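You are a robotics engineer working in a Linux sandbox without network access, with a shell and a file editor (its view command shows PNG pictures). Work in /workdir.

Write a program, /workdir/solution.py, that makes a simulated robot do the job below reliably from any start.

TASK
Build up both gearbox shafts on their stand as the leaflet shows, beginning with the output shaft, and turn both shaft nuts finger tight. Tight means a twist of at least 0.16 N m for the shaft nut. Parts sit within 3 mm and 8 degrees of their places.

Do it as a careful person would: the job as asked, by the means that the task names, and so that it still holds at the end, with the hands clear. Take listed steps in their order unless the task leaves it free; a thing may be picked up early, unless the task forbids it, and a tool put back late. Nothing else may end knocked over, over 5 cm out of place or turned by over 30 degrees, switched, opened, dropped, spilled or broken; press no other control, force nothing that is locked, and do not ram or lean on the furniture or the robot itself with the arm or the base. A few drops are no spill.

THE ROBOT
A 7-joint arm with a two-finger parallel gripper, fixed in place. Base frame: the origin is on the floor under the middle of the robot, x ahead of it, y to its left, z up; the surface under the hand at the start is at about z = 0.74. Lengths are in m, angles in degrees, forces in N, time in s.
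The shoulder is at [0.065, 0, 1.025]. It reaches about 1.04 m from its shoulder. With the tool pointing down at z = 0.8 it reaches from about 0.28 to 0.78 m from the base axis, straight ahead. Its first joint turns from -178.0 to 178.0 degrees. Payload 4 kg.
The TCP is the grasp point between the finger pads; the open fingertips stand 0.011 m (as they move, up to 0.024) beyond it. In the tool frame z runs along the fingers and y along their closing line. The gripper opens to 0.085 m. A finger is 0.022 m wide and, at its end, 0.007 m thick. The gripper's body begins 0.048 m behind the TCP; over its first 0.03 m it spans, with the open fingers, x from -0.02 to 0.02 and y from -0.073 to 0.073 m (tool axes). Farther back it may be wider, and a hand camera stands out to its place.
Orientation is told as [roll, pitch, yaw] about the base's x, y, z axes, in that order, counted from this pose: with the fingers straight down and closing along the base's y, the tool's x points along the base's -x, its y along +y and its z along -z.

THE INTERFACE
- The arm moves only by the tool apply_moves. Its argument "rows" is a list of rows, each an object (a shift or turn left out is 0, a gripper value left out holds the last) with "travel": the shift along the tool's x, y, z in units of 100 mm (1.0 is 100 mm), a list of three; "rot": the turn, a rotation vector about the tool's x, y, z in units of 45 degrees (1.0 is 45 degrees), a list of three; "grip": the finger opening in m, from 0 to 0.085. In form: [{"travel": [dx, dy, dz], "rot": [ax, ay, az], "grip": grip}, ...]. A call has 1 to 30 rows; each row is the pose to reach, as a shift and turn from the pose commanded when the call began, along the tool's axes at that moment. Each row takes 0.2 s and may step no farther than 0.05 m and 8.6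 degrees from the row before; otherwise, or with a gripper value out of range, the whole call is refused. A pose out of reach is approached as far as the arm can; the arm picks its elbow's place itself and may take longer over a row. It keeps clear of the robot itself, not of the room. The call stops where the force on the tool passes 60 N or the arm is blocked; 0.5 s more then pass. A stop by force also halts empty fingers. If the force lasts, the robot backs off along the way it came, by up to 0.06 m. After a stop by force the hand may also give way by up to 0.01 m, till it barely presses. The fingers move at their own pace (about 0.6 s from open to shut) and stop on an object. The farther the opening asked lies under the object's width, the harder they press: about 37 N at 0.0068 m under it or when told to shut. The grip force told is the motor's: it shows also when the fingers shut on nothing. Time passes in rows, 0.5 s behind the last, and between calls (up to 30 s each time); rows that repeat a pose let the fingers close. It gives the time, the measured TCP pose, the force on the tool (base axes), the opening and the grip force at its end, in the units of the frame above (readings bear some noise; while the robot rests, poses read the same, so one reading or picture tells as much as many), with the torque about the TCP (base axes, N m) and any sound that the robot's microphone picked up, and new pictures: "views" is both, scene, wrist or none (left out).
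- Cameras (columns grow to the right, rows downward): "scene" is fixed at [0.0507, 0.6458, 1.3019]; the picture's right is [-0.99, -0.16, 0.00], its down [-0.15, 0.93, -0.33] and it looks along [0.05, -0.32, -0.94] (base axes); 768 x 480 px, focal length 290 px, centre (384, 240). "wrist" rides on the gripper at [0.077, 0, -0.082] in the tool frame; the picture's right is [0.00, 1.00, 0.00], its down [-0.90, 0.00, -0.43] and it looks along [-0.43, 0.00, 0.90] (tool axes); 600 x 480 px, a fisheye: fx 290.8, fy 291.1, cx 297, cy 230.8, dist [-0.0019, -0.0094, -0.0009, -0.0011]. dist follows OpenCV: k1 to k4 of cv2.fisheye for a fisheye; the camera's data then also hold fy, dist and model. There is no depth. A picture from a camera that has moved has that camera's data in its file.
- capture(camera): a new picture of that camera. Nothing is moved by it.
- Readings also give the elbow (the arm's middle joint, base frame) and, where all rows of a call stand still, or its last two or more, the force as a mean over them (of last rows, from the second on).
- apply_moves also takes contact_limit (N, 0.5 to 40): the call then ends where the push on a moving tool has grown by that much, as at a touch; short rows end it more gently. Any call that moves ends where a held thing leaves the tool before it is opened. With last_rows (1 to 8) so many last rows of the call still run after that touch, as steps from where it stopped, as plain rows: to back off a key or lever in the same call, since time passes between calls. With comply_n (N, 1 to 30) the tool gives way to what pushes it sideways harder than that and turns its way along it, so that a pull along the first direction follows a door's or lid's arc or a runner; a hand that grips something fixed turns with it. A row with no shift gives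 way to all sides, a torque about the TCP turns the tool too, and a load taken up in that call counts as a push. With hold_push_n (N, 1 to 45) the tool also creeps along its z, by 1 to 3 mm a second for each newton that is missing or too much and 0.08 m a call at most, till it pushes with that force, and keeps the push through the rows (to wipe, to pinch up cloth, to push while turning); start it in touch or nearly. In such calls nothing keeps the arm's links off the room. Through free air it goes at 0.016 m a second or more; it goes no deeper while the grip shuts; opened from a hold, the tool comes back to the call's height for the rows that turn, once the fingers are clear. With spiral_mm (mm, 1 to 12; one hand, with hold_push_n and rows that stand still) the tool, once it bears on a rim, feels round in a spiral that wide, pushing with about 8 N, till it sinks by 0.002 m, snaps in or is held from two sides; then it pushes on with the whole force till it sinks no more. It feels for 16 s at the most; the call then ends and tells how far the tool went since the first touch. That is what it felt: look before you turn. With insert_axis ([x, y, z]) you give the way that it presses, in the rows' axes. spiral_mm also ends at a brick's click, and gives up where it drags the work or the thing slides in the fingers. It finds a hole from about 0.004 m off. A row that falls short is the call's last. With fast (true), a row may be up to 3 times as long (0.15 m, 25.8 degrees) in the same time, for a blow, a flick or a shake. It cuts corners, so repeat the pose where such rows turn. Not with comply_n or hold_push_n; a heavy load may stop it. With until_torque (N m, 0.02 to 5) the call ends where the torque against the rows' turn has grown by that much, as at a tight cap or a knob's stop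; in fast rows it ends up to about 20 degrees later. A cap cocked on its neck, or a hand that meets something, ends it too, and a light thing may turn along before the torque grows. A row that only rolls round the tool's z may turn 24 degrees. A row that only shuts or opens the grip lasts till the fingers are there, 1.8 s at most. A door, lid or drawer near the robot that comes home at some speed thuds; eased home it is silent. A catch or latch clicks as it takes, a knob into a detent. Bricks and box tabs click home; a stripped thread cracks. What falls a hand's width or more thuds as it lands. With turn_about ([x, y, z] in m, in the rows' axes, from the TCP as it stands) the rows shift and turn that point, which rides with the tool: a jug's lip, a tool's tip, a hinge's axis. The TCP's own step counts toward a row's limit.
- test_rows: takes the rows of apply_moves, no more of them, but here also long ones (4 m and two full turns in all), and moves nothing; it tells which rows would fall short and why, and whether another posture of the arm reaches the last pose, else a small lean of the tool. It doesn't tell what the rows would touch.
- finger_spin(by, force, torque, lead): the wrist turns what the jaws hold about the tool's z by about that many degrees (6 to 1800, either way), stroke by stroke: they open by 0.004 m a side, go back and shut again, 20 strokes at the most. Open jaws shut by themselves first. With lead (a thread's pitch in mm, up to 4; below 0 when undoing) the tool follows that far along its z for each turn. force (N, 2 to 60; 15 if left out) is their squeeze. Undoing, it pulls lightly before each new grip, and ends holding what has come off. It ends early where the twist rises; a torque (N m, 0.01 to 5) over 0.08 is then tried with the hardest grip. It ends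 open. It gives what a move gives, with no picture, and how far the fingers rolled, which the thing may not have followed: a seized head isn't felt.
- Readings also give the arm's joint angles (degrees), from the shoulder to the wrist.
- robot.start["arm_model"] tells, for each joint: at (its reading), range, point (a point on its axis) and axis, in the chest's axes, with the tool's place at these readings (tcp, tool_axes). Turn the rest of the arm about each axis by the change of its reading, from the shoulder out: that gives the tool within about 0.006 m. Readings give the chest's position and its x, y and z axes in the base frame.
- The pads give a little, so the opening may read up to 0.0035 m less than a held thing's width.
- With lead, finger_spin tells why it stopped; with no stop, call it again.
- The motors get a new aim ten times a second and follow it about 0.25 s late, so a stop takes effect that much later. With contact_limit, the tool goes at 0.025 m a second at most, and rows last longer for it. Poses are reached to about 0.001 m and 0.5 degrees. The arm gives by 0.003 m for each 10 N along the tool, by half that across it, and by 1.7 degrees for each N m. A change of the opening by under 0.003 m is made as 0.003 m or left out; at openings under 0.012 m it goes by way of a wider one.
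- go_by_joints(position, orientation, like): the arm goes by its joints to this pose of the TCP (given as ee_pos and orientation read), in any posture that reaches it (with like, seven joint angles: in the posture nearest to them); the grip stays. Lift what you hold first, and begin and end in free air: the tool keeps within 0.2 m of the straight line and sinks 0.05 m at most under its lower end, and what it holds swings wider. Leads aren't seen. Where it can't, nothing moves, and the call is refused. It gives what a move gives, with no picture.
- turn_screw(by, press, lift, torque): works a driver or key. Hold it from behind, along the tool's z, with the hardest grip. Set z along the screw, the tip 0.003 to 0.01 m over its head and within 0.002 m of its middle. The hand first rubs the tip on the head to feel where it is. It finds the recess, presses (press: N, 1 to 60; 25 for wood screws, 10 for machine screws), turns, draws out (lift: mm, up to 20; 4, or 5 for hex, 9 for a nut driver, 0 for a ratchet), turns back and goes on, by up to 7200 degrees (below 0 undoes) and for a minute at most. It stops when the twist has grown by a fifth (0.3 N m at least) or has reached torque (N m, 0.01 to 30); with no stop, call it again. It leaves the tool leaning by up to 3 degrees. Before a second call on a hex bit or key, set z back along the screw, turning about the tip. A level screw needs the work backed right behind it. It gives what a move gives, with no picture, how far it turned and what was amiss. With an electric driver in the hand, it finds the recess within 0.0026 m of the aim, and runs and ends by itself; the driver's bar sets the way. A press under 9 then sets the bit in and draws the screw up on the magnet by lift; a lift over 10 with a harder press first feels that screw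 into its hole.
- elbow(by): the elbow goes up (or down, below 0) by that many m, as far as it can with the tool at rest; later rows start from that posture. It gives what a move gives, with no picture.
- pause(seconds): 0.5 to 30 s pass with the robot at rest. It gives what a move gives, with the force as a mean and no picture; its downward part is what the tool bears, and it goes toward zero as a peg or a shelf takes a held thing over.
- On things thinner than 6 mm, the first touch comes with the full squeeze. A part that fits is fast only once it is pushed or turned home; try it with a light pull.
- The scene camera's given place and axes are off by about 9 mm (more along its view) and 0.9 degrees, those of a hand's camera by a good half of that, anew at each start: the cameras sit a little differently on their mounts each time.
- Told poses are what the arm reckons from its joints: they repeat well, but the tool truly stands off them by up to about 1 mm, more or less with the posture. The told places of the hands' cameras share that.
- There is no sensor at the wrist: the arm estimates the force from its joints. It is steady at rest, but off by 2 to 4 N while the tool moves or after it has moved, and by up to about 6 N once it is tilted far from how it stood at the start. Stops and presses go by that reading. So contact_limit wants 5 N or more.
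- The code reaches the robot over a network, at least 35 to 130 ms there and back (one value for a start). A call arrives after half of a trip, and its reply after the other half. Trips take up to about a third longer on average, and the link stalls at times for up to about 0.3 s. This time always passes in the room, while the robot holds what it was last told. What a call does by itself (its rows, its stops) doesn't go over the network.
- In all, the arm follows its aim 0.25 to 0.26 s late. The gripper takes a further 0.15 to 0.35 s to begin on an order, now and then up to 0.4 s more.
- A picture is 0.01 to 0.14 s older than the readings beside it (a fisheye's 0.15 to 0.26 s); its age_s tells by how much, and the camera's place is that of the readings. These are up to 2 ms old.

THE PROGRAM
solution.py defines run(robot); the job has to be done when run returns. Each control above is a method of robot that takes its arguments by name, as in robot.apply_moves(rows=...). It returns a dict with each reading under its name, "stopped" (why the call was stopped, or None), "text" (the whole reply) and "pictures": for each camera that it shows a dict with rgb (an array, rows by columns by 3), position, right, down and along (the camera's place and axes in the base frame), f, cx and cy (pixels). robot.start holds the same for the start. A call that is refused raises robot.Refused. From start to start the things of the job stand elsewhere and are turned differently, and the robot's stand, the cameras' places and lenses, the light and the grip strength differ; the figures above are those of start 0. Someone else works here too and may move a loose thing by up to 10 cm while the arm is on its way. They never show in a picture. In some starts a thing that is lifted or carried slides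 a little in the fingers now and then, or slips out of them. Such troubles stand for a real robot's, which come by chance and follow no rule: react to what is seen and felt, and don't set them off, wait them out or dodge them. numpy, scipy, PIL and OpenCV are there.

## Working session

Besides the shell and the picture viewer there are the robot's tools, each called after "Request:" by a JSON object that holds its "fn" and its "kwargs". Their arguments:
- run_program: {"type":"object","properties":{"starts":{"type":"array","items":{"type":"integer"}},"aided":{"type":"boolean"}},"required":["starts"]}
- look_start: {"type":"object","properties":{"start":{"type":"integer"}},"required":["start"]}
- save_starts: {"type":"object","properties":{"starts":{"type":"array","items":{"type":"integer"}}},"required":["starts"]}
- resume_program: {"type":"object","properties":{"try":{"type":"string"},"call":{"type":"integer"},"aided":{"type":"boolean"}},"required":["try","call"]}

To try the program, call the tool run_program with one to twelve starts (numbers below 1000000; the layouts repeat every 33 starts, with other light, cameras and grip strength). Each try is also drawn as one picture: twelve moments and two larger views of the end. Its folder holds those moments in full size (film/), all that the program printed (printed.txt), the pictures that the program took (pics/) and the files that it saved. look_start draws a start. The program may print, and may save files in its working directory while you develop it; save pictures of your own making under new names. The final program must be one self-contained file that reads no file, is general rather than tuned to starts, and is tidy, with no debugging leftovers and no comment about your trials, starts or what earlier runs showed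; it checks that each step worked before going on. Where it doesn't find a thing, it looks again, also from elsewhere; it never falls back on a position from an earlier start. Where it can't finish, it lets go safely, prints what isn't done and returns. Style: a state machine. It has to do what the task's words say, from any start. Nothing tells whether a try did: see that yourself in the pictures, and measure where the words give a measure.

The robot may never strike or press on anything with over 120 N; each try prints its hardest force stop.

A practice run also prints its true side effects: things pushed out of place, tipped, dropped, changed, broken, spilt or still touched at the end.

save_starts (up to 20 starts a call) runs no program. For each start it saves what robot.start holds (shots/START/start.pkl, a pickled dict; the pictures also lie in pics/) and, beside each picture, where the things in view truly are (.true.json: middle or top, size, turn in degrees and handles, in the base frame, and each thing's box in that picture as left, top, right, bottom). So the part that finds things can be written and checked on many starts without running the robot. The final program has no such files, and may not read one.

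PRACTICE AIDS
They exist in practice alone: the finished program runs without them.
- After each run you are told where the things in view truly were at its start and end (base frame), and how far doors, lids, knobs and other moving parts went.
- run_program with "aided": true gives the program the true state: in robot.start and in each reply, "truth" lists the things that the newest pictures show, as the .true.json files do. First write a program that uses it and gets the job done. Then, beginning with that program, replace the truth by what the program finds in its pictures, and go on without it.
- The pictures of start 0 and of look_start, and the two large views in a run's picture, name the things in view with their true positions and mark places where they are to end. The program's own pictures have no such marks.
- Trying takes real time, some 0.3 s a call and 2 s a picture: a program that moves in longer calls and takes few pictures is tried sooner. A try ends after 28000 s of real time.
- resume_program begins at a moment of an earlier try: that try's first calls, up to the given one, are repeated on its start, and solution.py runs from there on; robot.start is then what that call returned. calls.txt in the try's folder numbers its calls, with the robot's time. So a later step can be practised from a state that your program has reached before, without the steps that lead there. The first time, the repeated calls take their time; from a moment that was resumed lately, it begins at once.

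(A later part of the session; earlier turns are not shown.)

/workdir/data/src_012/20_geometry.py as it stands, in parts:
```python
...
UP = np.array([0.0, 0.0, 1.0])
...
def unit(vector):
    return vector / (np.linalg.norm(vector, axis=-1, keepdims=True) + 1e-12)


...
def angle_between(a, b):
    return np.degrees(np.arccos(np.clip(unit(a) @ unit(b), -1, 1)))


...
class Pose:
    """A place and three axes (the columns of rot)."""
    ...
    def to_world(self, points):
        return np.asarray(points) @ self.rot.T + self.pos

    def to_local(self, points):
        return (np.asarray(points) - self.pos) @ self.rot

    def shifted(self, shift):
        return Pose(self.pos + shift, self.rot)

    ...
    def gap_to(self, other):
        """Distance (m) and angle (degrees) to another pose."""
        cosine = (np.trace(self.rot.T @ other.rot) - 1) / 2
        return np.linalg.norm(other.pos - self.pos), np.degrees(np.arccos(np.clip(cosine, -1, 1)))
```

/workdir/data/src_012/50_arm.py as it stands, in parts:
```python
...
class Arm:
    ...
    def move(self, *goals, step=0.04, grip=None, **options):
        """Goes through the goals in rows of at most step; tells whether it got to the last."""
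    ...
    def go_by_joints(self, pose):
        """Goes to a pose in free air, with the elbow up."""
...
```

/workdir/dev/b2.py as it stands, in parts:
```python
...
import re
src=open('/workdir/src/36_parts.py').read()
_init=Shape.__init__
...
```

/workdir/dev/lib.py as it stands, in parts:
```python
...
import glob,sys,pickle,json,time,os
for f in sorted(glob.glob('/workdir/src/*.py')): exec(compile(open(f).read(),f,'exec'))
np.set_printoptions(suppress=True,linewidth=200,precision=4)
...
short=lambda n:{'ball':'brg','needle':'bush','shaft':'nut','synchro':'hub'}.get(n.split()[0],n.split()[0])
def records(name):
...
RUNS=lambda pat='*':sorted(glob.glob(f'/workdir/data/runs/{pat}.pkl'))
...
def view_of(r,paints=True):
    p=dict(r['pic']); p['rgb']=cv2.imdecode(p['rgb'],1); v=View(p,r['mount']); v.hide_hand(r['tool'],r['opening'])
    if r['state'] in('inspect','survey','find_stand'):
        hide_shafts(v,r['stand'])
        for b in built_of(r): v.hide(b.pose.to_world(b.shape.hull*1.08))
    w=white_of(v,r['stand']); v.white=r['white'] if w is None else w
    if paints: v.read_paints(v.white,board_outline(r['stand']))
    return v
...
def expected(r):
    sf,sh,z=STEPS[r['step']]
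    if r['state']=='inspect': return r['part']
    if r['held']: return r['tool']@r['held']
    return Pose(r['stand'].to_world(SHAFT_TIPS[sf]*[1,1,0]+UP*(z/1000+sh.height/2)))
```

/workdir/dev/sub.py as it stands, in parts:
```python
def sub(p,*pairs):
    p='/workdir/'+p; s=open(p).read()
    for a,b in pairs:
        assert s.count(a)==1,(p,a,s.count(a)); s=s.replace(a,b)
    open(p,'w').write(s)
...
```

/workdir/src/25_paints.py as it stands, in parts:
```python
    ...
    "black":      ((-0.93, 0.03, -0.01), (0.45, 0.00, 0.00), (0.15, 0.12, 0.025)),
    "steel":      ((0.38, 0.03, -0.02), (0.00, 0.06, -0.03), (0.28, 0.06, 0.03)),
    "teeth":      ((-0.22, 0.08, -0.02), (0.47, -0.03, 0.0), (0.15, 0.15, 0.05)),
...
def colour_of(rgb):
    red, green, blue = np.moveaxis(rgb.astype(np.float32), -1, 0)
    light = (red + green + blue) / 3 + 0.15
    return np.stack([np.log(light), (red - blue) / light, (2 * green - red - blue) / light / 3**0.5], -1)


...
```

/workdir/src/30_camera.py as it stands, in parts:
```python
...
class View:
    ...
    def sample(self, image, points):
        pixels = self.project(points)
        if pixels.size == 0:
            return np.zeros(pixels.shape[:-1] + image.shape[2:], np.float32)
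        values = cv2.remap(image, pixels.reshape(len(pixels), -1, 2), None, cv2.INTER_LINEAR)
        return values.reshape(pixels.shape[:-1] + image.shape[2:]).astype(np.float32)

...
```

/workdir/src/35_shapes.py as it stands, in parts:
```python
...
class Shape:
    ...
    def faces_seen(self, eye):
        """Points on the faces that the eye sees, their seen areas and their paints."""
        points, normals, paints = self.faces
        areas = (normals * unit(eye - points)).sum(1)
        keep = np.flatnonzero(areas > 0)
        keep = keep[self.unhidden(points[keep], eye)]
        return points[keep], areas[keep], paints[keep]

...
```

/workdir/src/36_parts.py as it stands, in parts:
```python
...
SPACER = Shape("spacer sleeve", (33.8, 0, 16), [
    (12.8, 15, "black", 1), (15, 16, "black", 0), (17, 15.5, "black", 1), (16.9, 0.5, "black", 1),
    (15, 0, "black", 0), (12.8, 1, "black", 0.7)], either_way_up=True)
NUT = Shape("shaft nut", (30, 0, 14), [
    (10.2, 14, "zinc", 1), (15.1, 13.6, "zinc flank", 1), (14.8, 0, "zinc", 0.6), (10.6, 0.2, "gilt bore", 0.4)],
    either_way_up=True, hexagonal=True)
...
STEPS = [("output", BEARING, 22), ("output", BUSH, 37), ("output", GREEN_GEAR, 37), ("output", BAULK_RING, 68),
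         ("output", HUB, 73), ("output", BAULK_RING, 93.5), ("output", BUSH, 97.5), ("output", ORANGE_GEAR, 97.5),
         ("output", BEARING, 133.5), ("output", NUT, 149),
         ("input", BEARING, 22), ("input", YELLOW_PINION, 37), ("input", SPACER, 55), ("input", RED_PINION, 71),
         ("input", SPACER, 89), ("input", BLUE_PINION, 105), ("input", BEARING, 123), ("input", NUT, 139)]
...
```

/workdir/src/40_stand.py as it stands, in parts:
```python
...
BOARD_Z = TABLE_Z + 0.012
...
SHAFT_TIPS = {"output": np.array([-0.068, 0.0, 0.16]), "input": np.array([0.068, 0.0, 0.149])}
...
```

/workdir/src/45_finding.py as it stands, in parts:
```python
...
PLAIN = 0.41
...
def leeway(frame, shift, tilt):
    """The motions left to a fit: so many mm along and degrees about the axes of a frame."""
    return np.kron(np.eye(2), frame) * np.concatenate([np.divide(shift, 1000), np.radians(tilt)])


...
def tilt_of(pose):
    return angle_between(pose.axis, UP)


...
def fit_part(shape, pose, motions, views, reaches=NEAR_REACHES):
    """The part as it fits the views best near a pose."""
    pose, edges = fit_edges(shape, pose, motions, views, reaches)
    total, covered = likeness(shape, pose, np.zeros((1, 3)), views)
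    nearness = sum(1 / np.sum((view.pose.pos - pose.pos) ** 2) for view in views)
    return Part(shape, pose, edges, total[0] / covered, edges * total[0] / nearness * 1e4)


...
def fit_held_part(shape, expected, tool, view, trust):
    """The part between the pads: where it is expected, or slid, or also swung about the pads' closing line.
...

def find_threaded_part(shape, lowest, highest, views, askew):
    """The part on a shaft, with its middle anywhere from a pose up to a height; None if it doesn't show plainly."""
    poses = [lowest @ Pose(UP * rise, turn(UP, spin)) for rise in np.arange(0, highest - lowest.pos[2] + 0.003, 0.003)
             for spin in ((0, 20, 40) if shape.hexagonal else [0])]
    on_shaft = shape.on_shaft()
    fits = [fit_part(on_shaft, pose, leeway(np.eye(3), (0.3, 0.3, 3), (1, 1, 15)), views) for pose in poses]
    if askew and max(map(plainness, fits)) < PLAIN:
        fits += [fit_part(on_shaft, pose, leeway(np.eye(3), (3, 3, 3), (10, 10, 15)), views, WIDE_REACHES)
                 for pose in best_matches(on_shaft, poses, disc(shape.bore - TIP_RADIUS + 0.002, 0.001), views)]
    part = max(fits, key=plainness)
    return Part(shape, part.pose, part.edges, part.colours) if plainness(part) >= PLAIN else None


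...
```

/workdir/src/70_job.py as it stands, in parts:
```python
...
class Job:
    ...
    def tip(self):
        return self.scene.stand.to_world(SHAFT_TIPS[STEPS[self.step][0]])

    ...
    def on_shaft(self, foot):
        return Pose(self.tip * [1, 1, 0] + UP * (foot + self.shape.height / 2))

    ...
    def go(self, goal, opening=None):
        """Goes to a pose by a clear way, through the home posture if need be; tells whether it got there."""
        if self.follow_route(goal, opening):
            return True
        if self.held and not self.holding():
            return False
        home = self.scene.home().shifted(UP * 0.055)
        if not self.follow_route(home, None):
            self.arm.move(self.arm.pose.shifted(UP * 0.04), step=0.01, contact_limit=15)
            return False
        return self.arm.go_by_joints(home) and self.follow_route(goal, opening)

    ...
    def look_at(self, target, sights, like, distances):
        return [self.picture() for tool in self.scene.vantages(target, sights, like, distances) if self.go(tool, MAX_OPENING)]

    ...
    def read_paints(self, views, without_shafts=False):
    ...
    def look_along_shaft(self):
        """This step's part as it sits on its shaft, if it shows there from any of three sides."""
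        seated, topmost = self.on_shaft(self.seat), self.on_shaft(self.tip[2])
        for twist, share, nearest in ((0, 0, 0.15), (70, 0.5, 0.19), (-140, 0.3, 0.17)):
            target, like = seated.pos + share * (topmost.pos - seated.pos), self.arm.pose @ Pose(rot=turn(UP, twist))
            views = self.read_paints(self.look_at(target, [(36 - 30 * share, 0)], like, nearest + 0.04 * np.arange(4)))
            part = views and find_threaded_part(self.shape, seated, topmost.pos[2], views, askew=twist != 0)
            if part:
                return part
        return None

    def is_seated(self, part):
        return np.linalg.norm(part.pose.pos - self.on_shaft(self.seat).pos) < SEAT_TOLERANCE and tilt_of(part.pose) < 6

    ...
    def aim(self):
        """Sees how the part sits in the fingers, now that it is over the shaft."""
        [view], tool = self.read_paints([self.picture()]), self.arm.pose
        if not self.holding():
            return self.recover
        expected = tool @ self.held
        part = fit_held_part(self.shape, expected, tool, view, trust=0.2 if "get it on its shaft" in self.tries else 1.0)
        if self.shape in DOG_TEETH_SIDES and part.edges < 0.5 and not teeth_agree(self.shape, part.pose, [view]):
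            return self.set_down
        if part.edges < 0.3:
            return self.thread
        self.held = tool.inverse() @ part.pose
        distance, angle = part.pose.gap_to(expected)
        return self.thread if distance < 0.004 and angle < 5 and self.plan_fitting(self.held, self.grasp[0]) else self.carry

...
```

View /workdir/pics/m.png

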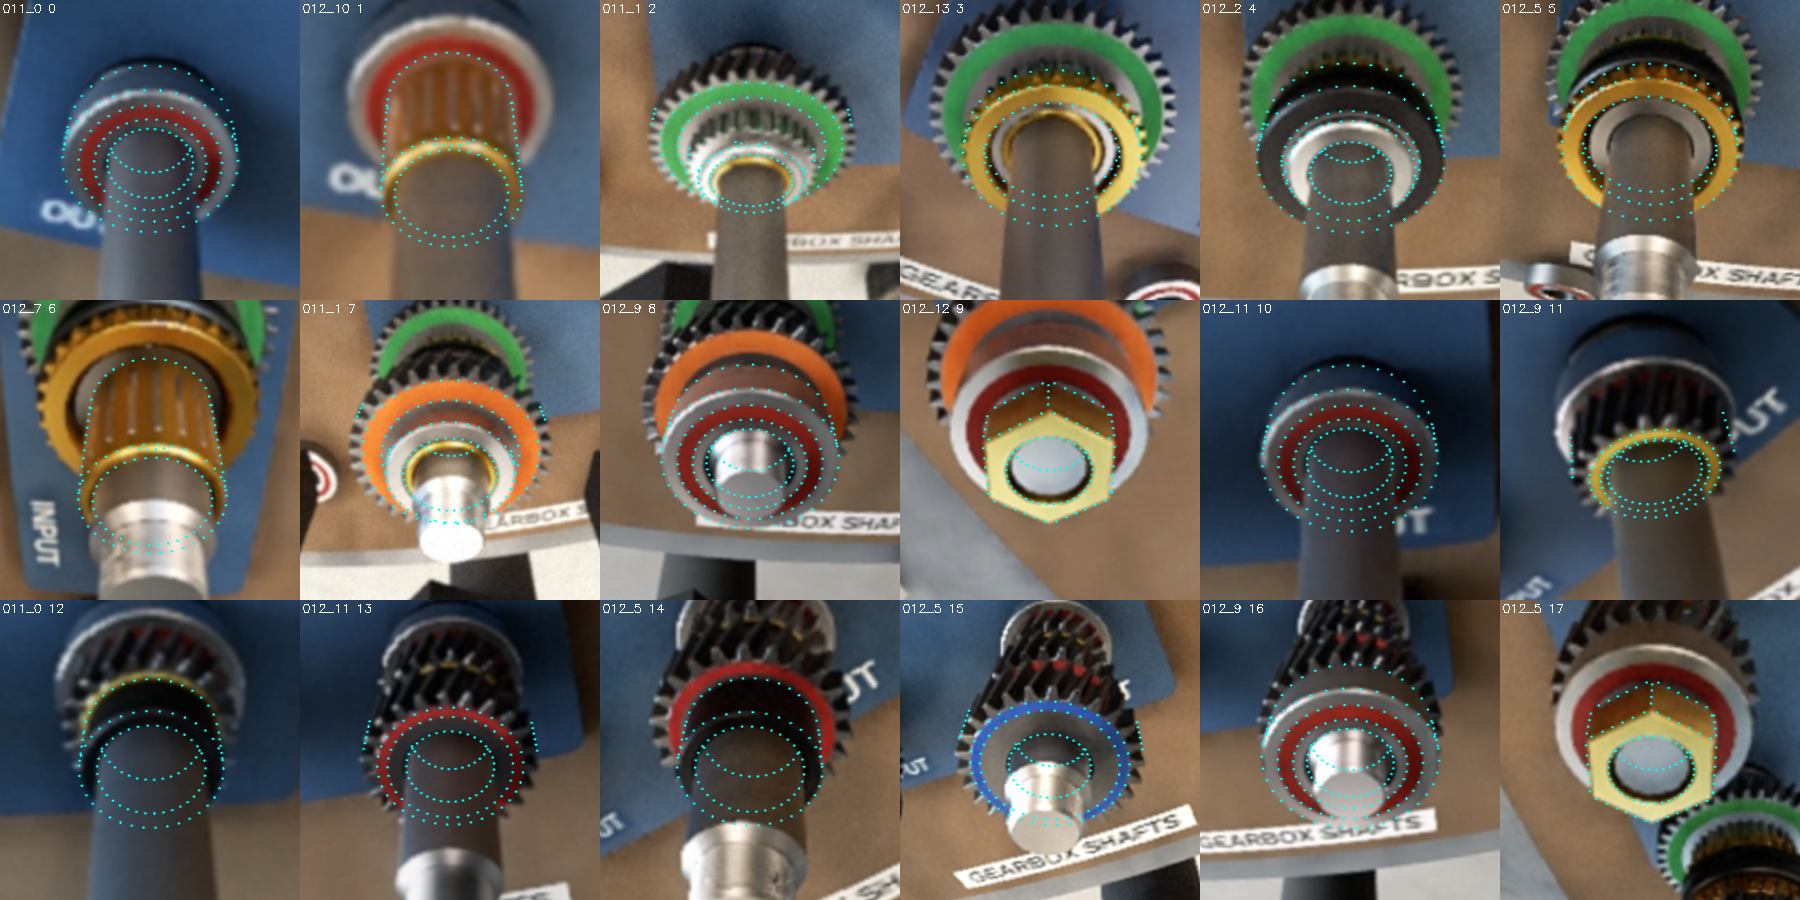

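```bash
cd /workdir && cat > dev/f2.py <<'E'
# sequences of several looks along the shaft: single against joint fits
exec(open('/workdir/dev/lib.py').read())
from multiprocessing import Pool
cv2.setNumThreads(1)
def one(f):
    R=records(f); out=[]; i=0
    while i<len(R):
        r=R[i]; j=i+1
        if r['state']=='check_seat':
            while j<len(R) and j<i+3 and R[j]['state']=='check_seat' and R[j]['step']==r['step'] and R[j]['t']-R[j-1]['t']<7.5: j+=1
            sf,sh,z=STEPS[r['step']]; pl=Pose(r['stand'].to_world(SHAFT_TIPS[sf]*[1,1,0]+UP*(z/1000+sh.height/2)))
            top=BOARD_Z+SHAFT_TIPS[sf][2]+sh.height/2
            T=[t for q in R[i:j] for t in q['truth'] or [] if t['name']==sh.name and np.linalg.norm((t['centre']-pl.pos)[:2])<.015 and t['centre'][2]>pl.pos[2]-.01]
            odd=T and (np.linalg.norm(T[0]['centre']-pl.pos)>(.012 if sh is NUT else .004))
            if (j>i+1 or odd) and not (r['run']=='016_31' and r['step']==15):
                V=[view_of(q) for q in R[i:j]]; s='%s %2d %-6s true %-22s'%(r['run'],r['step'],short(sh.name),'%s %d'%(((T[0]['centre']-pl.pos)*1e3).round().astype(int),T[0]['tilt']) if T else '-')
                for n in range(1,len(V)+1):
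                    p=find_threaded_part(sh,pl,top,V[:n],n>1)
                    s+='| %-32s'%('%s %d c%.1f e%.2f'%(((p.pose.pos-pl.pos)*1e3).round().astype(int),tilt_of(p.pose),p.colours,p.edges) if p else '-')
                if T or 'c' in s[20:]: out.append(s)
        i=j
    return out
if __name__=='__main__':
    for s in sum(Pool(2).map(one,RUNS(sys.argv[1])),[]): print(s)
E
time python dev/f2.py '01*' | cut -c1-160
cat > dev/f3.py <<'E'
exec(open('/workdir/dev/lib.py').read())
out={}
for f in RUNS('01[12]*'):
    R=records(f)
    for i,r in enumerate(R):
        if r['state']=='check_seat' and r['step'] in (11,12,13,14) and i+1<len(R) and R[i+1]['step']>r['step'] and r['run']!='011_21':
            k=r['step']+r['step']%2; v=view_of(r)
            sf,sh,z=STEPS[k]; pl=Pose(r['stand'].to_world(SHAFT_TIPS[sf]*[1,1,0]+UP*(z/1000+sh.height/2)))
            P,A,_=sh.on_shaft().faces_seen(pl.to_local(v.pose.pos)); rad=np.hypot(*P[:,:2].T)
            C=v.sample(colour_of(v.rgb/v.white),pl.to_world(P))
            for nm,m in (('flank',(rad>.0165)&(P[:,2]<.007)),('top',(rad>.0128)&(P[:,2]>.007)),('rest',rad<=.0128)):
                if m.any(): out.setdefault((k,k==r['step'],nm),[]).append([*np.average(C[m],0,A[m]),A[m].sum()/A.sum()])
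for k in sorted(out): A=np.array(out[k]); print(k,A.mean(0).round(2),A.std(0).round(2),A[:,0].min().round(2),A[:,0].max().round(2))
E
python dev/f3.py
```

```text
012_4  6 bush   true [ 1 -1 43] 173        | [ 0  0 46] 2 c2.1 e0.47         
013_14  4 hub    true [ 0  1 68] 172        | [ 0  0 64] 0 c2.5 e0.49         
013_14  7 orange true [ 0  1 22] 3          | [ 0  0 21] 2 c2.2 e0.63         
013_15  8 brg    true [0 1 4] 180           | [0 0 4] 0 c2.1 e0.58            
013_15  8 brg    true [0 1 4] 180           | [0 0 5] 0 c2.1 e0.61            
013_15  8 brg    true [0 1 4] 180           | [0 0 4] 0 c2.1 e0.60            
013_16  1 bush   true [-9 -1  0] 0          | -                               | [-7  1  2] 2 c0.7 e0.48         
013_16  1 bush   true [ -7   0 105] 10      | -                               | [ -8   0 105] 10 c0.7 e0.62     
013_16  1 bush   true [ -7   0 104] 9       | -                               | [ -8  -1 105] 8 c0.7 e0.67      
013_16  1 bush   true [-10  -1   0] 0       | -                               | [-6  1  3] 1 c0.5 e0.47         
013_18  1 bush   true [  3   2 105] 170     | -                               | [  1   2 105] 8 c1.5 e0.59      
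013_19  4 hub    true [ 3  0 68] 11         | [ 0  0 64] 0 c2.2 e0.41         
013_19 16 brg    true [1 2 8] 12            | -                               | [0 1 9] 13 c2.7 e0.52           
013_20  7 orange true [-1  0  5] 180        | -                               
013_20  8 brg    true [-1  0  5] 1          | [0 0 5] 0 c2.1 e0.57            
013_20  8 brg    true [0 0 5] 1             | [0 0 5] 0 c2.0 e0.57            
013_20  8 brg    true [-1  0  5] 1          | [0 0 5] 0 c2.0 e0.58            
013_20  8 brg    true [-1  0  5] 1          | [0 0 5] 0 c2.1 e0.57            
013_20  8 brg    true [-1  0  5] 1          | [0 0 5] 0 c2.0 e0.57            
013_20  8 brg    true [0 0 5] 1             | [0 0 5] 0 c2.1 e0.56            
013_23  1 bush   true [-2  6  0] 180        | -                               | [-3  6  1] 1 c1.7 e0.53         
013_23  1 bush   true [-2  5  0] 180        | -                               | [0 5 2] 1 c0.8 e0.48            
013_23  1 bush   true [ -1   2 105] 168     | -                               | [  4   5 114] 16 c0.6 e0.47     
013_23  1 bush   true [-3  6  0] 180        | -                               | [-3  5 -1] 2 c1.1 e0.58         
015_29  4 hub    true [-1  2 68] 11         | [ 0  0 76] 0 c2.5 e0.40         
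015_29  4 hub    true [ 0  3 68] 11         | -                               | [-1  2 68] 10 c2.4 e0.60        
016_31 14 spacer true [ 1  2 42] 10         | [ 0  0 64] 0 c0.9 e0.42         
016_31 14 spacer true [ 1  2 42] 10         | -                               | [ 0  1 43] 10 c2.4 e0.56        
016_31 14 spacer true -                     | -                               | [ 1 -1 -4] 13 c0.6 e0.41        
016_32  4 hub    true [ 2 -2 67] 8          | [ 0  0 72] 0 c2.7 e0.37         
016_33  4 hub    true [-2  1 67] 8          | [ 0  0 72] 1 c2.1 e0.39         
(12, False, 'flank') [-0.03  0.43  0.09  0.68] [0.05 0.06 0.02 0.01] -0.12 0.05
(12, False, 'rest') [-0.04  0.22 -0.02  0.02] [0.13 0.09 0.01 0.01] -0.38 0.29
(12, False, 'top') [ 0.    0.28 -0.01  0.3 ] [0.09 0.04 0.01 0.01] -0.29 0.08
(12, True, 'flank') [-1.17  0.23  0.02  0.52] [0.08 0.06 0.02 0.01] -1.36 -1.03
(12, True, 'rest') [-0.67  0.01 -0.03  0.03] [0.12 0.11 0.01 0.01] -0.88 -0.36
(12, True, 'top') [-0.84 -0.01 -0.04  0.45] [0.14 0.05 0.01 0.01] -1.23 -0.63
(14, False, 'flank') [-0.25  0.13 -0.07  0.55] [0.11 0.02 0.01 0.01] -0.57 -0.12
(14, False, 'rest') [-0.    0.3  -0.16  0.03] [0.08 0.09 0.03 0.01] -0.19 0.12
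(14, False, 'top') [-0.08  0.32 -0.15  0.42] [0.08 0.03 0.02 0.01] -0.3 0.04
(14, True, 'flank') [-1.25  0.34 -0.21  0.5 ] [0.06 0.07 0.02 0.02] -1.33 -1.12
(14, True, 'rest') [-0.75  0.1  -0.03  0.03] [0.13 0.12 0.01 0.  ] -0.94 -0.53
(14, True, 'top') [-0.85  0.07 -0.05  0.46] [0.13 0.04 0.01 0.01] -1.16 -0.7
real	0m34.869s
user	1m3.784s
sys	0m2.193s
```

```bash
cd /workdir && cat > dev/f4.py <<'E'
# in-hand fits against the truth, by how edge-on the part is seen
exec(open('/workdir/dev/lib.py').read())
from multiprocessing import Pool
cv2.setNumThreads(1)
def one(f):
    R=records(f); out=[]
    for i,r in enumerate(R):
        if r['state']=='aim' and R[i-1]['state']!='aim':
            sh=STEPS[r['step']][1]; tool,held=r['tool'],r['held']; e=tool@held
            T=[t for t in r['truth'] or [] if t['name']==sh.name and np.linalg.norm(t['centre']-e.pos)<.055 and t['centre'][2]>.9]
            if not T: continue
            t=min(T,key=lambda t:np.linalg.norm(t['centre']-e.pos)); skew=angle_between(held.axis,-UP); d0=np.linalg.norm(t['centre']-e.pos)
            if skew<30 and d0<.003 and i%5: continue
            v=view_of(r); p=fit_held_part(sh,e,tool,v,1.0); q=fit_part(sh,e,leeway(tool.rot,(.3,.3,.3),(.5,.5,.5)),[v])
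            out.append((r['run'],r['step'],short(sh.name),skew,abs(unit(e.pos-v.pose.pos)@e.axis),d0*1e3,np.linalg.norm((t['centre']-e.pos)[:2])*1e3,min(t['tilt'],180-t['tilt']),np.linalg.norm((t['centre']-p.pose.pos)[:2])*1e3,*np.multiply(p.pose.gap_to(e),[1e3,1]),q.edges,q.colours,p.edges,p.colours))
    return out
if __name__=='__main__':
    O=sum(Pool(2).map(one,RUNS(sys.argv[1])),[]); pickle.dump(O,open('/workdir/data/f4.pkl','wb'))
    for o in sorted(O,key=lambda o:o[4]):
        if o[5]>3.5 or o[7]>4 or o[8]>2.8 or o[10]>4: print('%s %2d %-6s skew %3.0f face %.2f | true off %4.1f lat %4.1f tilt %2d | err %4.1f moved %4.1f %2.0f | e%.2f c%4.1f -> e%.2f c%4.1f'%o)
    for lo,hi in((0,.3),(.3,.6),(.6,1)):
        A=np.array([o[5:] for o in O if lo<=o[4]<hi]); print(lo,hi,len(A),np.median(A,0).round(2))
E
time python dev/f4.py '01*'
```

```text
016_31 14 spacer skew  60 face 0.09 | true off  1.8 lat  1.4 tilt  1 | err  8.5 moved  7.4  0 | e0.35 c 2.9 -> e0.84 c 2.4
016_31 12 spacer skew  60 face 0.09 | true off  0.8 lat  0.8 tilt  0 | err  7.8 moved  7.2  0 | e0.36 c 2.8 -> e0.77 c 2.3
016_35 14 spacer skew  60 face 0.12 | true off  1.4 lat  1.3 tilt  0 | err  8.0 moved  6.8  0 | e0.37 c 2.8 -> e0.63 c 2.4
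016_30  0 brg    skew  60 face 0.12 | true off  0.1 lat  0.1 tilt  0 | err  3.9 moved 15.2  0 | e0.17 c-0.7 -> e0.25 c-0.6
016_35 10 brg    skew  60 face 0.14 | true off  0.4 lat  0.4 tilt  0 | err 12.9 moved 18.6  0 | e0.17 c-0.5 -> e0.26 c 1.0
015_29  4 hub    skew  60 face 0.15 | true off  1.0 lat  1.0 tilt  0 | err  5.1 moved  4.5  0 | e0.36 c 2.2 -> e0.48 c 2.2
016_33 14 spacer skew  60 face 0.18 | true off  1.2 lat  0.4 tilt  0 | err  5.9 moved  6.2  0 | e0.44 c 2.1 -> e0.61 c 2.0
016_32  4 hub    skew  60 face 0.20 | true off  1.0 lat  0.8 tilt  0 | err  4.0 moved  4.0  0 | e0.41 c 1.1 -> e0.52 c 1.1
016_33  4 hub    skew  60 face 0.20 | true off  3.1 lat  2.1 tilt  1 | err  6.5 moved  5.9  0 | e0.14 c 1.5 -> e0.56 c 2.2
016_32 15 blue   skew  60 face 0.20 | true off 10.4 lat  4.5 tilt  7 | err  1.7 moved 12.6  0 | e0.04 c 0.7 -> e0.12 c 2.0
016_32  2 green  skew  90 face 0.58 | true off  7.8 lat  7.8 tilt 36 | err  0.3 moved  7.6 38 | e0.12 c-0.6 -> e0.35 c 0.7
016_33  4 hub    skew   0 face 0.76 | true off  4.7 lat  0.6 tilt  8 | err  1.1 moved  6.3  0 | e0.21 c 1.0 -> e0.39 c 1.5
016_32  4 hub    skew   0 face 0.76 | true off  5.7 lat  0.9 tilt  6 | err  0.7 moved  6.7  1 | e0.23 c 1.5 -> e0.43 c 2.0
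012_4  6 bush   skew   0 face 0.77 | true off  8.1 lat  0.4 tilt  1 | err  0.6 moved  9.5  0 | e0.11 c 1.5 -> e0.52 c 2.3
012_9  5 baulk  skew   0 face 0.78 | true off  5.2 lat  0.7 tilt  1 | err  1.2 moved  4.7  0 | e0.26 c 1.2 -> e0.62 c 1.8
013_19  4 hub    skew   0 face 0.79 | true off  5.7 lat  2.4 tilt  9 | err  1.7 moved  4.6  9 | e0.28 c 1.2 -> e0.66 c 1.7
013_14  4 hub    skew   0 face 0.79 | true off  3.1 lat  0.7 tilt  8 | err  0.7 moved  2.5  8 | e0.28 c 1.6 -> e0.63 c 1.9
013_23  1 bush   skew   0 face 0.80 | true off  9.7 lat  4.9 tilt 10 | err  6.7 moved  2.7  0 | e0.28 c 1.2 -> e0.42 c 1.5
016_31 15 blue   skew   0 face 0.81 | true off  3.8 lat  0.4 tilt  1 | err  0.8 moved  3.7  0 | e0.34 c 1.6 -> e0.63 c 1.8
016_31 15 blue   skew   0 face 0.81 | true off  6.0 lat  1.1 tilt  1 | err  1.2 moved  5.8  0 | e0.07 c 0.3 -> e0.65 c 1.6
013_20  2 green  skew   0 face 0.81 | true off  4.5 lat  0.7 tilt  2 | err  0.8 moved  4.0  0 | e0.17 c 1.0 -> e0.52 c 2.2
016_31 15 blue   skew   0 face 0.81 | true off  4.9 lat  0.6 tilt  1 | err  2.1 moved  5.1  0 | e0.24 c 1.2 -> e0.63 c 1.8
016_31 14 spacer skew   0 face 0.83 | true off 47.8 lat 12.5 tilt 23 | err  5.3 moved 10.1 47 | e0.13 c 1.2 -> e0.28 c 2.4
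013_16  1 bush   skew  25 face 0.97 | true off 18.7 lat  8.7 tilt 11 | err  4.2 moved  7.7  0 | e0.26 c-0.2 -> e0.35 c-0.1
013_23  1 bush   skew  25 face 0.98 | true off  3.1 lat  0.3 tilt  7 | err  1.7 moved  2.5  0 | e0.27 c 0.6 -> e0.57 c 0.8
012_2 10 brg    skew  35 face 1.00 | true off  5.3 lat  0.6 tilt  4 | err  0.9 moved  5.5  0 | e0.27 c 2.0 -> e0.54 c 1.9
011_21  2 green  skew  45 face 1.00 | true off  0.7 lat  0.7 tilt  8 | err  1.0 moved  1.7  8 | e0.22 c 0.7 -> e0.56 c 1.9
013_23  1 bush   skew  35 face 1.00 | true off 22.2 lat  1.1 tilt  5 | err  1.3 moved  2.9  0 | e0.34 c 0.4 -> e0.41 c 0.7
0 0.3 53 [1.15 0.83 0.   1.45 0.46 0.12 0.37 1.14 0.43 1.17]
0.3 0.6 6 [1.21 0.64 0.   0.49 0.83 0.25 0.43 1.24 0.51 1.33]
0.6 1 114 [0.97 0.69 0.   0.78 0.59 0.18 0.61 1.9  0.61 1.94]
real	0m32.221s
user	0m53.001s
sys	0m2.947s
```

```bash
cd /workdir && grep -n -m3 -B4 "out of reach" data/runs/016_start30.log | cut -c1-520; echo; grep -h "out of reach" data/runs/01[1-6]*.log | sed 's/ F .*arm can.:/ /' | awk '{k=$2 substr($0,length($0)-45,12)} !s[k]++' | cut -c1-330 | head -24; grep -c "out of reach" data/runs/01[1-6]*.log | grep -v ":0"
```

```text
52- 3 release    baulk  t433 j3 -20  -> check_seat
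53- 3 check_seat baulk  t436 j3 -18  off [-0.   0.1  1. ] tilt 0 c1.95 e0.60 true [-0.5  0.2 -0.4] 0 -> next_step
54- 4 inspect    synchr t444 j3 -19 [0.2645 0.6674 0.7636] tilt 0 s55.1 c2.92 e0.69 skew 0 lean 0 roll -3 grip 13.5 -> pick
55-   * toppled synchro hub False [-0.21  0.04  0.  ] 91
56:   * pick apply_moves  t 472.9 z 0.8192 F [1.7, 1.2, 0.1] w 0.0739  {'out of reach, approached as far as the arm can': "row 6 (row 6: the arm would meet the robot's body; short by 0.009 m and 0.0 degrees)"} [109.9, 54.9, 44.5, 105.4, -37.6, -1.7, 162.8]
57- 4 pick       synchr t473 j3 44 dw 13.9 -> survey
58:   * survey apply_moves  t 474.2 z 0.8231 F [0.9, 1.5, -0.3] w 0.0848  {'out of reach, approached as far as the arm can': "row 1 (row 1: the arm would meet the robot's body; short by 0.027 m and 0.0 degrees)"} [110.2, 54.6, 44.9, 105.3, -37.4, -1.2, 162.8]
59:   * survey apply_moves  t 475.0 z 0.827 F [1.5, 1.9, -0.1] w 0.0848  {'out of reach, approached as far as the arm can': "row 1 (row 1: the arm would meet the robot's body; short by 0.022 m and 0.0 degrees)"} [110.4, 54.2, 45.4, 105.3, -37.2, -0.7, 162.8]

   * pick apply_moves  t 472.9 z 0.8192  "row 6 (row 6: the arm would meet the robot's body; short by 0.009 m and 0.0 degrees)"} [109.9, 54.9, 44.5, 105.4, -37.6, -1.7, 162.8]
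   * survey apply_moves  t 474.2 z 0.8231  "row 1 (row 1: the arm would meet the robot's body; short by 0.027 m and 0.0 degrees)"} [110.2, 54.6, 44.9, 105.3, -37.4, -1.2, 162.8]
   * survey apply_moves  t 475.0 z 0.827  "row 1 (row 1: the arm would meet the robot's body; short by 0.022 m and 0.0 degrees)"} [110.4, 54.2, 45.4, 105.3, -37.2, -0.7, 162.8]
   * survey apply_moves contact_limit t 475.8 z 0.8309  "row 1 (row 1: the arm would meet the robot's body; short by 0.004 m and 0.0 degrees)"} [110.7, 53.9, 45.9, 105.3, -37.0, -0.2, 162.7]
   * survey apply_moves  t 476.6 z 0.8321  "row 1 (row 1: the arm would meet the robot's body; short by 0.018 m and 0.0 degrees)"} [110.8, 53.8, 46.1, 105.3, -36.9, 0.0, 162.7]
   * pick apply_moves  t 232.2 z 0.8471  'row 18 (row 18: joint 7 at its end (1 is at the shoulder); short by 0.008 m and 9.0 degrees)'} [68.0, 72.7, -71.1, 85.6, -87.4, -111.0, 175.2]
   * survey apply_moves  t 264.9 z 0.9949  'row 9 (row 9: joint 6, 7 at its end (1 is at the shoulder); short by 0.025 m and 1.0 degrees)'} [8.5, 72.9, -112.7, 39.3, -83.4, -117.6, 175.8]
   * survey apply_moves  t 1194.2 z 0.9873  'row 8 (row 8: joint 7 at its end (1 is at the shoulder); short by 0.027 m and 1.0 degrees)'} [-2.0, 72.9, -108.3, 52.8, -86.6, -105.5, 175.3]
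   * pick apply_moves  t 1250.0 z 0.8714  'row 2 (row 2: joint 7 at its end (1 is at the shoulder); short by 0.002 m and 5.0 degrees)'} [19.0, 80.3, -99.3, 40.2, -92.6, -101.7, 175.5]
   * inspect apply_moves  t 1288.9 z 0.8489  'row 3 (row 3: joint 7 at its end (1 is at the shoulder); short by 0.017 m and 0.0 degrees)'} [36.0, 85.8, -106.9, 60.1, -85.6, -106.5, 175.3]
   * inspect apply_moves  t 1289.7 z 0.8601  'row 1 (row 1: joint 7 at its end (1 is at the shoulder); short by 0.02 m and 0.0 degrees)'} [35.5, 82.9, -103.0, 59.5, -90.0, -104.6, 175.6]
   * inspect apply_moves contact_limit t 1290.8 z 0.8718  'row 2 (row 2: joint 7 at its end (1 is at the shoulder); short by 0.005 m and 0.0 degrees)'} [35.9, 81.8, -103.2, 58.6, -90.4, -105.6, 175.4]
   * pick apply_moves  t 1304.8 z 0.9391  'row 14 (row 14: joint 7 at its end (1 is at the shoulder); short by 0.019 m and 4.0 degrees)'} [0.2, 85.6, -119.2, 80.9, -88.7, -96.0, 175.4]
   * survey apply_moves  t 1330.7 z 0.9859  'row 8 (row 8: joint 7 at its end (1 is at the shoulder); short by 0.025 m and 1.0 degrees)'} [-1.7, 74.1, -110.9, 52.7, -84.1, -107.1, 175.1]
data/runs/016_start30.log:130
data/runs/016_start33.log:2
data/runs/016_start35.log:7
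```

```bash
cd /workdir && cp -r src data/src_016 && cat > /tmp/p.py <<'E'
exec(open('/workdir/dev/sub.py').read())
sub('src/70_job.py',
('''        """This step's part as it sits on its shaft, if it shows there from any of three sides."""
        seated, topmost = self.on_shaft(self.seat), self.on_shaft(self.tip[2])
''','''        """This step's part as it sits on its shaft, or None; if it isn't plainly down, it is seen from more sides."""
        seated, topmost, views = self.on_shaft(self.seat), self.on_shaft(self.tip[2]), []
'''),
('''            views = self.read_paints(self.look_at(target, [(36 - 30 * share, 0)], like, nearest + 0.04 * np.arange(4)))
            part = views and find_threaded_part(self.shape, seated, topmost.pos[2], views, askew=twist != 0)
            if part:
                return part
        return None
''','''            views += self.read_paints(self.look_at(target, [(36 - 30 * share, 0)], like, nearest + 0.04 * np.arange(4)))
            part = find_threaded_part(self.shape, seated, topmost.pos[2], views) if views else None
            if part and (len(views) > 1 or self.shape is NUT or self.is_seated(part)):
                break
        return part
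'''),
('''        """Sees how the part sits in the fingers, now that it is over the shaft."""''',
 '''        """Sees how the part sits in the fingers, now that it is over the shaft; seen edge on, it tells nothing."""'''),
('''        expected = tool @ self.held
''','''        expected = tool @ self.held
        if abs(unit(expected.pos - view.pose.pos) @ expected.axis) < 0.3:
            return self.thread
'''),
('''            self.arm.move(self.arm.pose.shifted(UP * 0.04), step=0.01, contact_limit=15)
            return False
''','''            if not self.arm.move(self.arm.pose.shifted(UP * 0.04), step=0.01, contact_limit=15) and not self.arm.reply["stopped"]:
                self.arm.go_by_joints(self.arm.pose.shifted(UP * 0.15))
            return False
'''))
sub('src/45_finding.py',
('views, askew):','views):'),
('if askew and max(map(plainness, fits)) < PLAIN:','if len(views) > 1:'))
sub('src/25_paints.py',('''    "steel": ''','''    "black flank": ((-1.2, 0.2, -0.05), (0.28, 0.00, 0.00), (0.12, 0.18, 0.09)),
    "steel": '''))
sub('src/36_parts.py',('(17, 15.5, "black", 1)','(17, 15.5, "black flank", 1)'))
E
python /tmp/p.py; python dev/c3.py '01[12]*' | grep spacer; python dev/f2.py '01*' | grep '|.*|' | cut -c1-160; ls runs | tail -8; grep -n "47[0-9]\.\|48[0-1]\." runs/016_start30/calls.txt | head -8 | cut -c1-150; cat dev/e4.py dev/e5.py dev/e7.py
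```

```text
015_start28
015_start29
016_start30
016_start31
016_start32
016_start33
016_start34
016_start35
245:245 472.9 s apply_moves
246:246 474.2 s apply_moves
247:247 475.0 s apply_moves
248:248 475.8 s apply_moves
249:249 476.6 s apply_moves
250:250 477.4 s apply_moves
251:251 478.2 s apply_moves
252:252 479.0 s apply_moves
# collects the views of parts that truly stand on their side or lie upside down
exec(open('/workdir/dev/lib.py').read())
cases=[]
for f in sum((RUNS(p) for p in sys.argv[1:]),[]):
    R=records(f); groups=[]
    for r in R:
        if r['state'] in('survey','inspect'):
            key=(r['state'],r['step'],str(r['loose']))
            if groups and groups[-1][0]==key and len(groups[-1][1])<(6 if r['state']=='survey' else 2): groups[-1][1].append(r)
            else: groups.append((key,[r]))
    n={}
    for key,G in groups:
        odd={(t['name'],tuple(t['centre'])):t for r in G for t in r['truth'] if t['name'] in SH and .74<t['centre'][2]<.8 and (60<t['tilt']<120 or t['tilt']>120 and not SH[t['name']].either_way_up)}
        for k,t in odd.items():
            if key[0]=='inspect' and np.linalg.norm(G[0]['part'].pos-t['centre'])>.03 or key[0]=='survey' and len(G)<6: continue
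            n[k,key[0]]=n.get((k,key[0]),0)+1
            if n[k,key[0]]<=(1 if key[0]=='survey' else 3): cases.append((f,key[0],[R.index(r) if 0 else next(i for i,x in enumerate(R) if x is r) for r in G],t))
pickle.dump(cases,open('/workdir/data/odd.pkl','wb')); print(len(cases))
exec(open('/workdir/dev/lib.py').read())
import functools
rec=functools.lru_cache(2)(records); T=[]
for f,state,idx,t in pickle.load(open('/workdir/data/odd.pkl','rb')):
    sh=SH[t['name']]
    if sh is BUSH and 'bush' not in sys.argv: continue
    R=rec(f); V=[view_of(R[i]) for i in idx]; st=R[idx[0]]['stand']; P=np.array(t['centre']); l=st.to_local(P)
    pts=st.to_world(grid(l[0]+np.arange(-.09,.09,.003),l[1]+np.arange(-.09,.09,.003),.013))
    S=likely_spots(sh,V,pts); d=min([np.linalg.norm((s-P)[:2])*1e3 for s in S],default=99)
    near=sorted([v for v in V if v.shows(P+disc(.02,.01)).mean()>.7],key=lambda v:np.linalg.norm(v.pose.pos-P))[:3]
    if not near: continue
    p=fit_lying_part(sh,P,near,st); F=[q for q in find_parts(V,st,pts) if np.linalg.norm(q.pose.pos-P)<.035]
    ok=len(F)==1 and F[0].shape is sh and np.linalg.norm(F[0].pose.pos-P)<.003 and abs(abs(90-tilt_of(F[0].pose))-abs(90-t['tilt']))<8 and (sh.either_way_up or abs(tilt_of(F[0].pose)-t['tilt'])<8)
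    if not ok or 'all' in sys.argv:
        print(R[0]['run'],state[:4],short(sh.name),t['tilt'],'spot %.0f err %.1f tilt %.0f s%.1f e%.2f c%.2f'%(d,np.linalg.norm(p.pose.pos-P)*1e3,tilt_of(p.pose),p.score,p.edges,p.colours),'OK' if ok else [(short(q.shape.name),round(tilt_of(q.pose)),round(float(q.score),1)) for q in F])
        T+=[crop(v,P,[(sh,p.pose)]*j,n=160,size=.1,label=R[0]['run']+state[:4]) for j,v in enumerate((near*2)[:2])]
if T: sheet(T[:48],8)
# whole-survey benchmark: false finds and misses against the truth
exec(open('/workdir/dev/lib.py').read())
from multiprocessing import Pool
cv2.setNumThreads(1)
def one(f):
    R=records(f); groups=[]; out=[]; n=0; t0=time.process_time()
    for r in R:
        if r['state'] in('survey','find_stand'):
            key=(r['state'],r['step'],str(r['loose']))
            if groups and groups[-1][0]==key and (len(groups[-1][1])<6 or r['state']!='survey'): groups[-1][1].append(r)
            else: groups.append((key,[r]))
    steps=set()
    for key,G in groups:
        if len(G)<6 or key[:2] in steps or key[0]=='survey' and key[1]%int(os.environ.get('EVERY',1)): continue
        if not any(r['truth'] for r in G): continue
        steps.add(key[:2]); G=G[-8:]; n+=1
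        T=list({(t['name'],tuple(t['centre'])):t for r in G for t in r['truth'] if t['name'] in SH and .74<t['centre'][2]<.8 and min(np.hypot(*(r['stand'].to_local(t['centre'])-p)[:2]) for p in SHAFT_TIPS.values())>.02}.values())
        st=G[0]['stand']; sc=Scene(st,key[1]); P=find_parts([view_of(r) for r in G],st,st.to_world(grid(np.arange(-.55,.55,.003),np.arange(-.26,.26,.003),.013))); sc.note_loose(P)
        same=lambda p,t:p.shape.name==t['name'] and np.linalg.norm(p.pose.pos-t['centre'])<.006
        for t in T:
            if not any(same(p,t) for p in sc.loose): out.append('%s %d MISS %s %s tilt %d'%(R[0]['run'],key[1],short(t['name']),st.to_local(t['centre']).round(3),t['tilt']))
        for p in P:
            if not any(same(p,t) for t in T) and (p.shape is not NUT or p not in sc.loose): out.append('%s %d %s %s %s tilt %.0f s%.1f e%.2f c%.2f'%(R[0]['run'],key[1],'FALSE' if p in sc.loose else 'extra',short(p.shape.name),st.to_local(p.pose.pos).round(3),tilt_of(p.pose),p.score,p.edges,p.colours))
    return out,n,time.process_time()-t0
with Pool(2) as p: O=p.map(one,sum((RUNS(a) for a in sys.argv[1:]),[]),1)
L=sum((o[0] for o in O),[]); print('\n'.join(L[:int(os.environ.get('N',40))])); print(len(L),'lines',sum(o[1] for o in O),'surveys',sum(o[2] for o in O)/sum(o[1] for o in O),'s each')multiprocessing.pool.RemoteTraceback: 
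"""
Traceback (most recent call last):
  File "/workdir/dev/c3.py", line 13, in one
    p=find_threaded_part(sh,pl,BOARD_Z+SHAFT_TIPS[sf][2]+sh.height/2,[v],False)
TypeError: find_threaded_part() takes 4 positional arguments but 5 were given
"""

The above exception was the direct cause of the following exception:

Traceback (most recent call last):
  File "/workdir/dev/c3.py", line 17, in <module>
    O=sum(Pool(2).map(one,RUNS(sys.argv[1] if sys.argv[1:] else '*')),[]); tiles=[]
          ~~~~~~~~~~~^^^^^^^^^^^^^^^^^^^^^^^^^^^^^^^^^^^^^^^^^^^^^^^^
TypeError: find_threaded_part() takes 4 positional arguments but 5 were given
multiprocessing.pool.RemoteTraceback: 
"""
Traceback (most recent call last):
  File "/workdir/dev/f2.py", line 18, in one
    p=find_threaded_part(sh,pl,top,V[:n],n>1)
TypeError: find_threaded_part() takes 4 positional arguments but 5 were given
"""

The above exception was the direct cause of the following exception:

Traceback (most recent call last):
  File "/workdir/dev/f2.py", line 24, in <module>
    for s in sum(Pool(2).map(one,RUNS(sys.argv[1])),[]): print(s)
                 ~~~~~~~~~~~^^^^^^^^^^^^^^^^^^^^^^^
TypeError: find_threaded_part() takes 4 positional arguments but 5 were given
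```

```bash
cd /workdir && sed -i 's/,\[v\],False)/,[v])/' dev/c3.py && sed -i 's/V\[:n\],n>1)/V[:n])/' dev/f2.py && sed -i "s#glob.glob('/workdir/src/\*.py')#glob.glob('/workdir/'+os.environ.get('SRC','src')+'/*.py')#" dev/lib.py && (python dev/c3.py '01[12]*' | grep spacer; python dev/f2.py '01*' | grep '|.*|' | cut -c1-160; python dev/e4.py '013*' '015*' '016*'; sed -i "s/    if sh is BUSH and 'bush' not in sys.argv: continue/    if sh is BUSH and 'bush' not in sys.argv or os.environ.get('ONLY',short(sh.name))!=short(sh.name): continue/" dev/e5.py; (ONLY=spacer python dev/e5.py all > /tmp/new.txt & ONLY=spacer SRC=data/src_016 python dev/e5.py all >/tmp/old.txt; wait); paste <(cut -c1-100 /tmp/old.txt) <(sed 's/.* tilt [0-9]* //' /tmp/new.txt) | head -40) 2>&1 | tail -60
```

```text
12 spacer dz   0.2.. 1.7 tilt<0.6 e 0.52..0.67 c  2.51..2.88 | absent dz  -2.4..  3.3 e<0.34 c<-0.97
14 spacer dz  -0.5.. 1.2 tilt<0.5 e 0.46..0.64 c  2.58..2.85 | absent dz  -3.1..  5.4 e<0.36 c<0.83
013_16  1 bush   true [-9 -1  0] 0          | -                               | [-7  1  2] 2 c0.7 e0.48         
013_16  1 bush   true [ -7   0 105] 10      | -                               | [ -8   0 105] 10 c0.7 e0.62     
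013_16  1 bush   true [ -7   0 104] 9       | -                               | [ -8  -1 105] 8 c0.7 e0.67      
013_16  1 bush   true [-10  -1   0] 0       | -                               | [-6  1  3] 1 c0.5 e0.47         
013_18  1 bush   true [  3   2 105] 170     | -                               | [  1   2 105] 8 c1.5 e0.59      
013_19 16 brg    true [1 2 8] 12            | -                               | [0 1 9] 13 c2.7 e0.52           
013_23  1 bush   true [-2  6  0] 180        | -                               | [-3  6  1] 1 c1.7 e0.53         
013_23  1 bush   true [-2  5  0] 180        | -                               | [0 5 2] 1 c0.8 e0.48            
013_23  1 bush   true [ -1   2 105] 168     | -                               | [  4   5 114] 16 c0.6 e0.47     
013_23  1 bush   true [-3  6  0] 180        | -                               | [-3  5 -1] 2 c1.1 e0.58         
015_29  4 hub    true [ 0  3 68] 11         | -                               | [-1  2 68] 10 c2.4 e0.60        
016_31 14 spacer true [ 1  2 42] 10         | -                               | [ 0  1 43] 10 c2.8 e0.55        
016_31 14 spacer true -                     | -                               | [ 3 -2 -4] 7 c-0.1 e0.43        
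174
015_26 surv spacer 90 spot 0 err 0.4 tilt 90 s10.0 e0.59 c2.49 OK	s7.9 e0.59 c1.94 OK
015_26 insp spacer 90 spot 3 err 0.5 tilt 90 s9.2 e0.51 c2.79 OK	s7.0 e0.51 c2.10 OK
016_31 surv spacer 90 spot 3 err 1.5 tilt 90 s9.2 e0.59 c2.33 OK	s6.0 e0.59 c1.52 OK
016_31 insp spacer 90 spot 3 err 1.5 tilt 90 s6.4 e0.48 c2.11 OK	s3.9 e0.48 c1.29 []
016_31 surv spacer 90 spot 3 err 1.2 tilt 90 s9.6 e0.55 c2.33 OK	s4.4 e0.34 c1.71 []
016_31 insp spacer 90 spot 3 err 0.8 tilt 90 s6.9 e0.47 c2.28 OK	s4.1 e0.48 c1.36 []
016_32 surv spacer 90 spot 3 err 1.6 tilt 90 s8.9 e0.60 c2.27 OK	s7.8 e0.60 c1.99 OK
016_32 insp spacer 90 spot 0 err 0.7 tilt 90 s11.7 e0.65 c2.68 OK	s11.8 e0.65 c2.70 OK
016_32 surv spacer 90 spot 0 err 0.9 tilt 90 s12.6 e0.58 c2.57 OK	s9.4 e0.58 c1.93 OK
016_32 insp spacer 90 spot 4 err 1.2 tilt 90 s9.5 e0.51 c2.71 OK	s7.4 e0.51 c2.12 OK
016_33 surv spacer 90 spot 3 err 1.1 tilt 90 s10.2 e0.58 c2.24 OK	s7.6 e0.57 c1.67 OK
016_33 insp spacer 90 spot 4 err 1.1 tilt 90 s10.3 e0.56 c2.80 OK	s9.5 e0.56 c2.56 OK
016_33 surv spacer 90 spot 0 err 1.2 tilt 90 s13.1 e0.56 c2.71 OK	s10.5 e0.56 c2.17 OK
016_33 insp spacer 90 spot 4 err 1.1 tilt 90 s10.0 e0.52 c2.77 OK	s9.1 e0.51 c2.57 OK
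016_33 insp spacer 90 spot 3 err 1.2 tilt 90 s11.5 e0.55 c2.76 OK	s9.1 e0.55 c2.17 OK
016_35 insp spacer 90 spot 3 err 0.1 tilt 90 s10.6 e0.55 c2.58 OK	s4.4 e0.22 c1.95 [('spacer', 42, 5.6)]
016_35 surv spacer 90 spot 4 err 0.9 tilt 90 s6.2 e0.51 c1.99 OK	s3.0 e0.53 c0.90 []
016_35 insp spacer 90 spot 4 err 1.2 tilt 90 s5.3 e0.46 c1.84 []	s1.8 e0.27 c1.04 []
016_35 insp spacer 90 spot 3 err 0.9 tilt 90 s7.2 e0.47 c2.20 OK	s4.7 e0.47 c1.44 []
```

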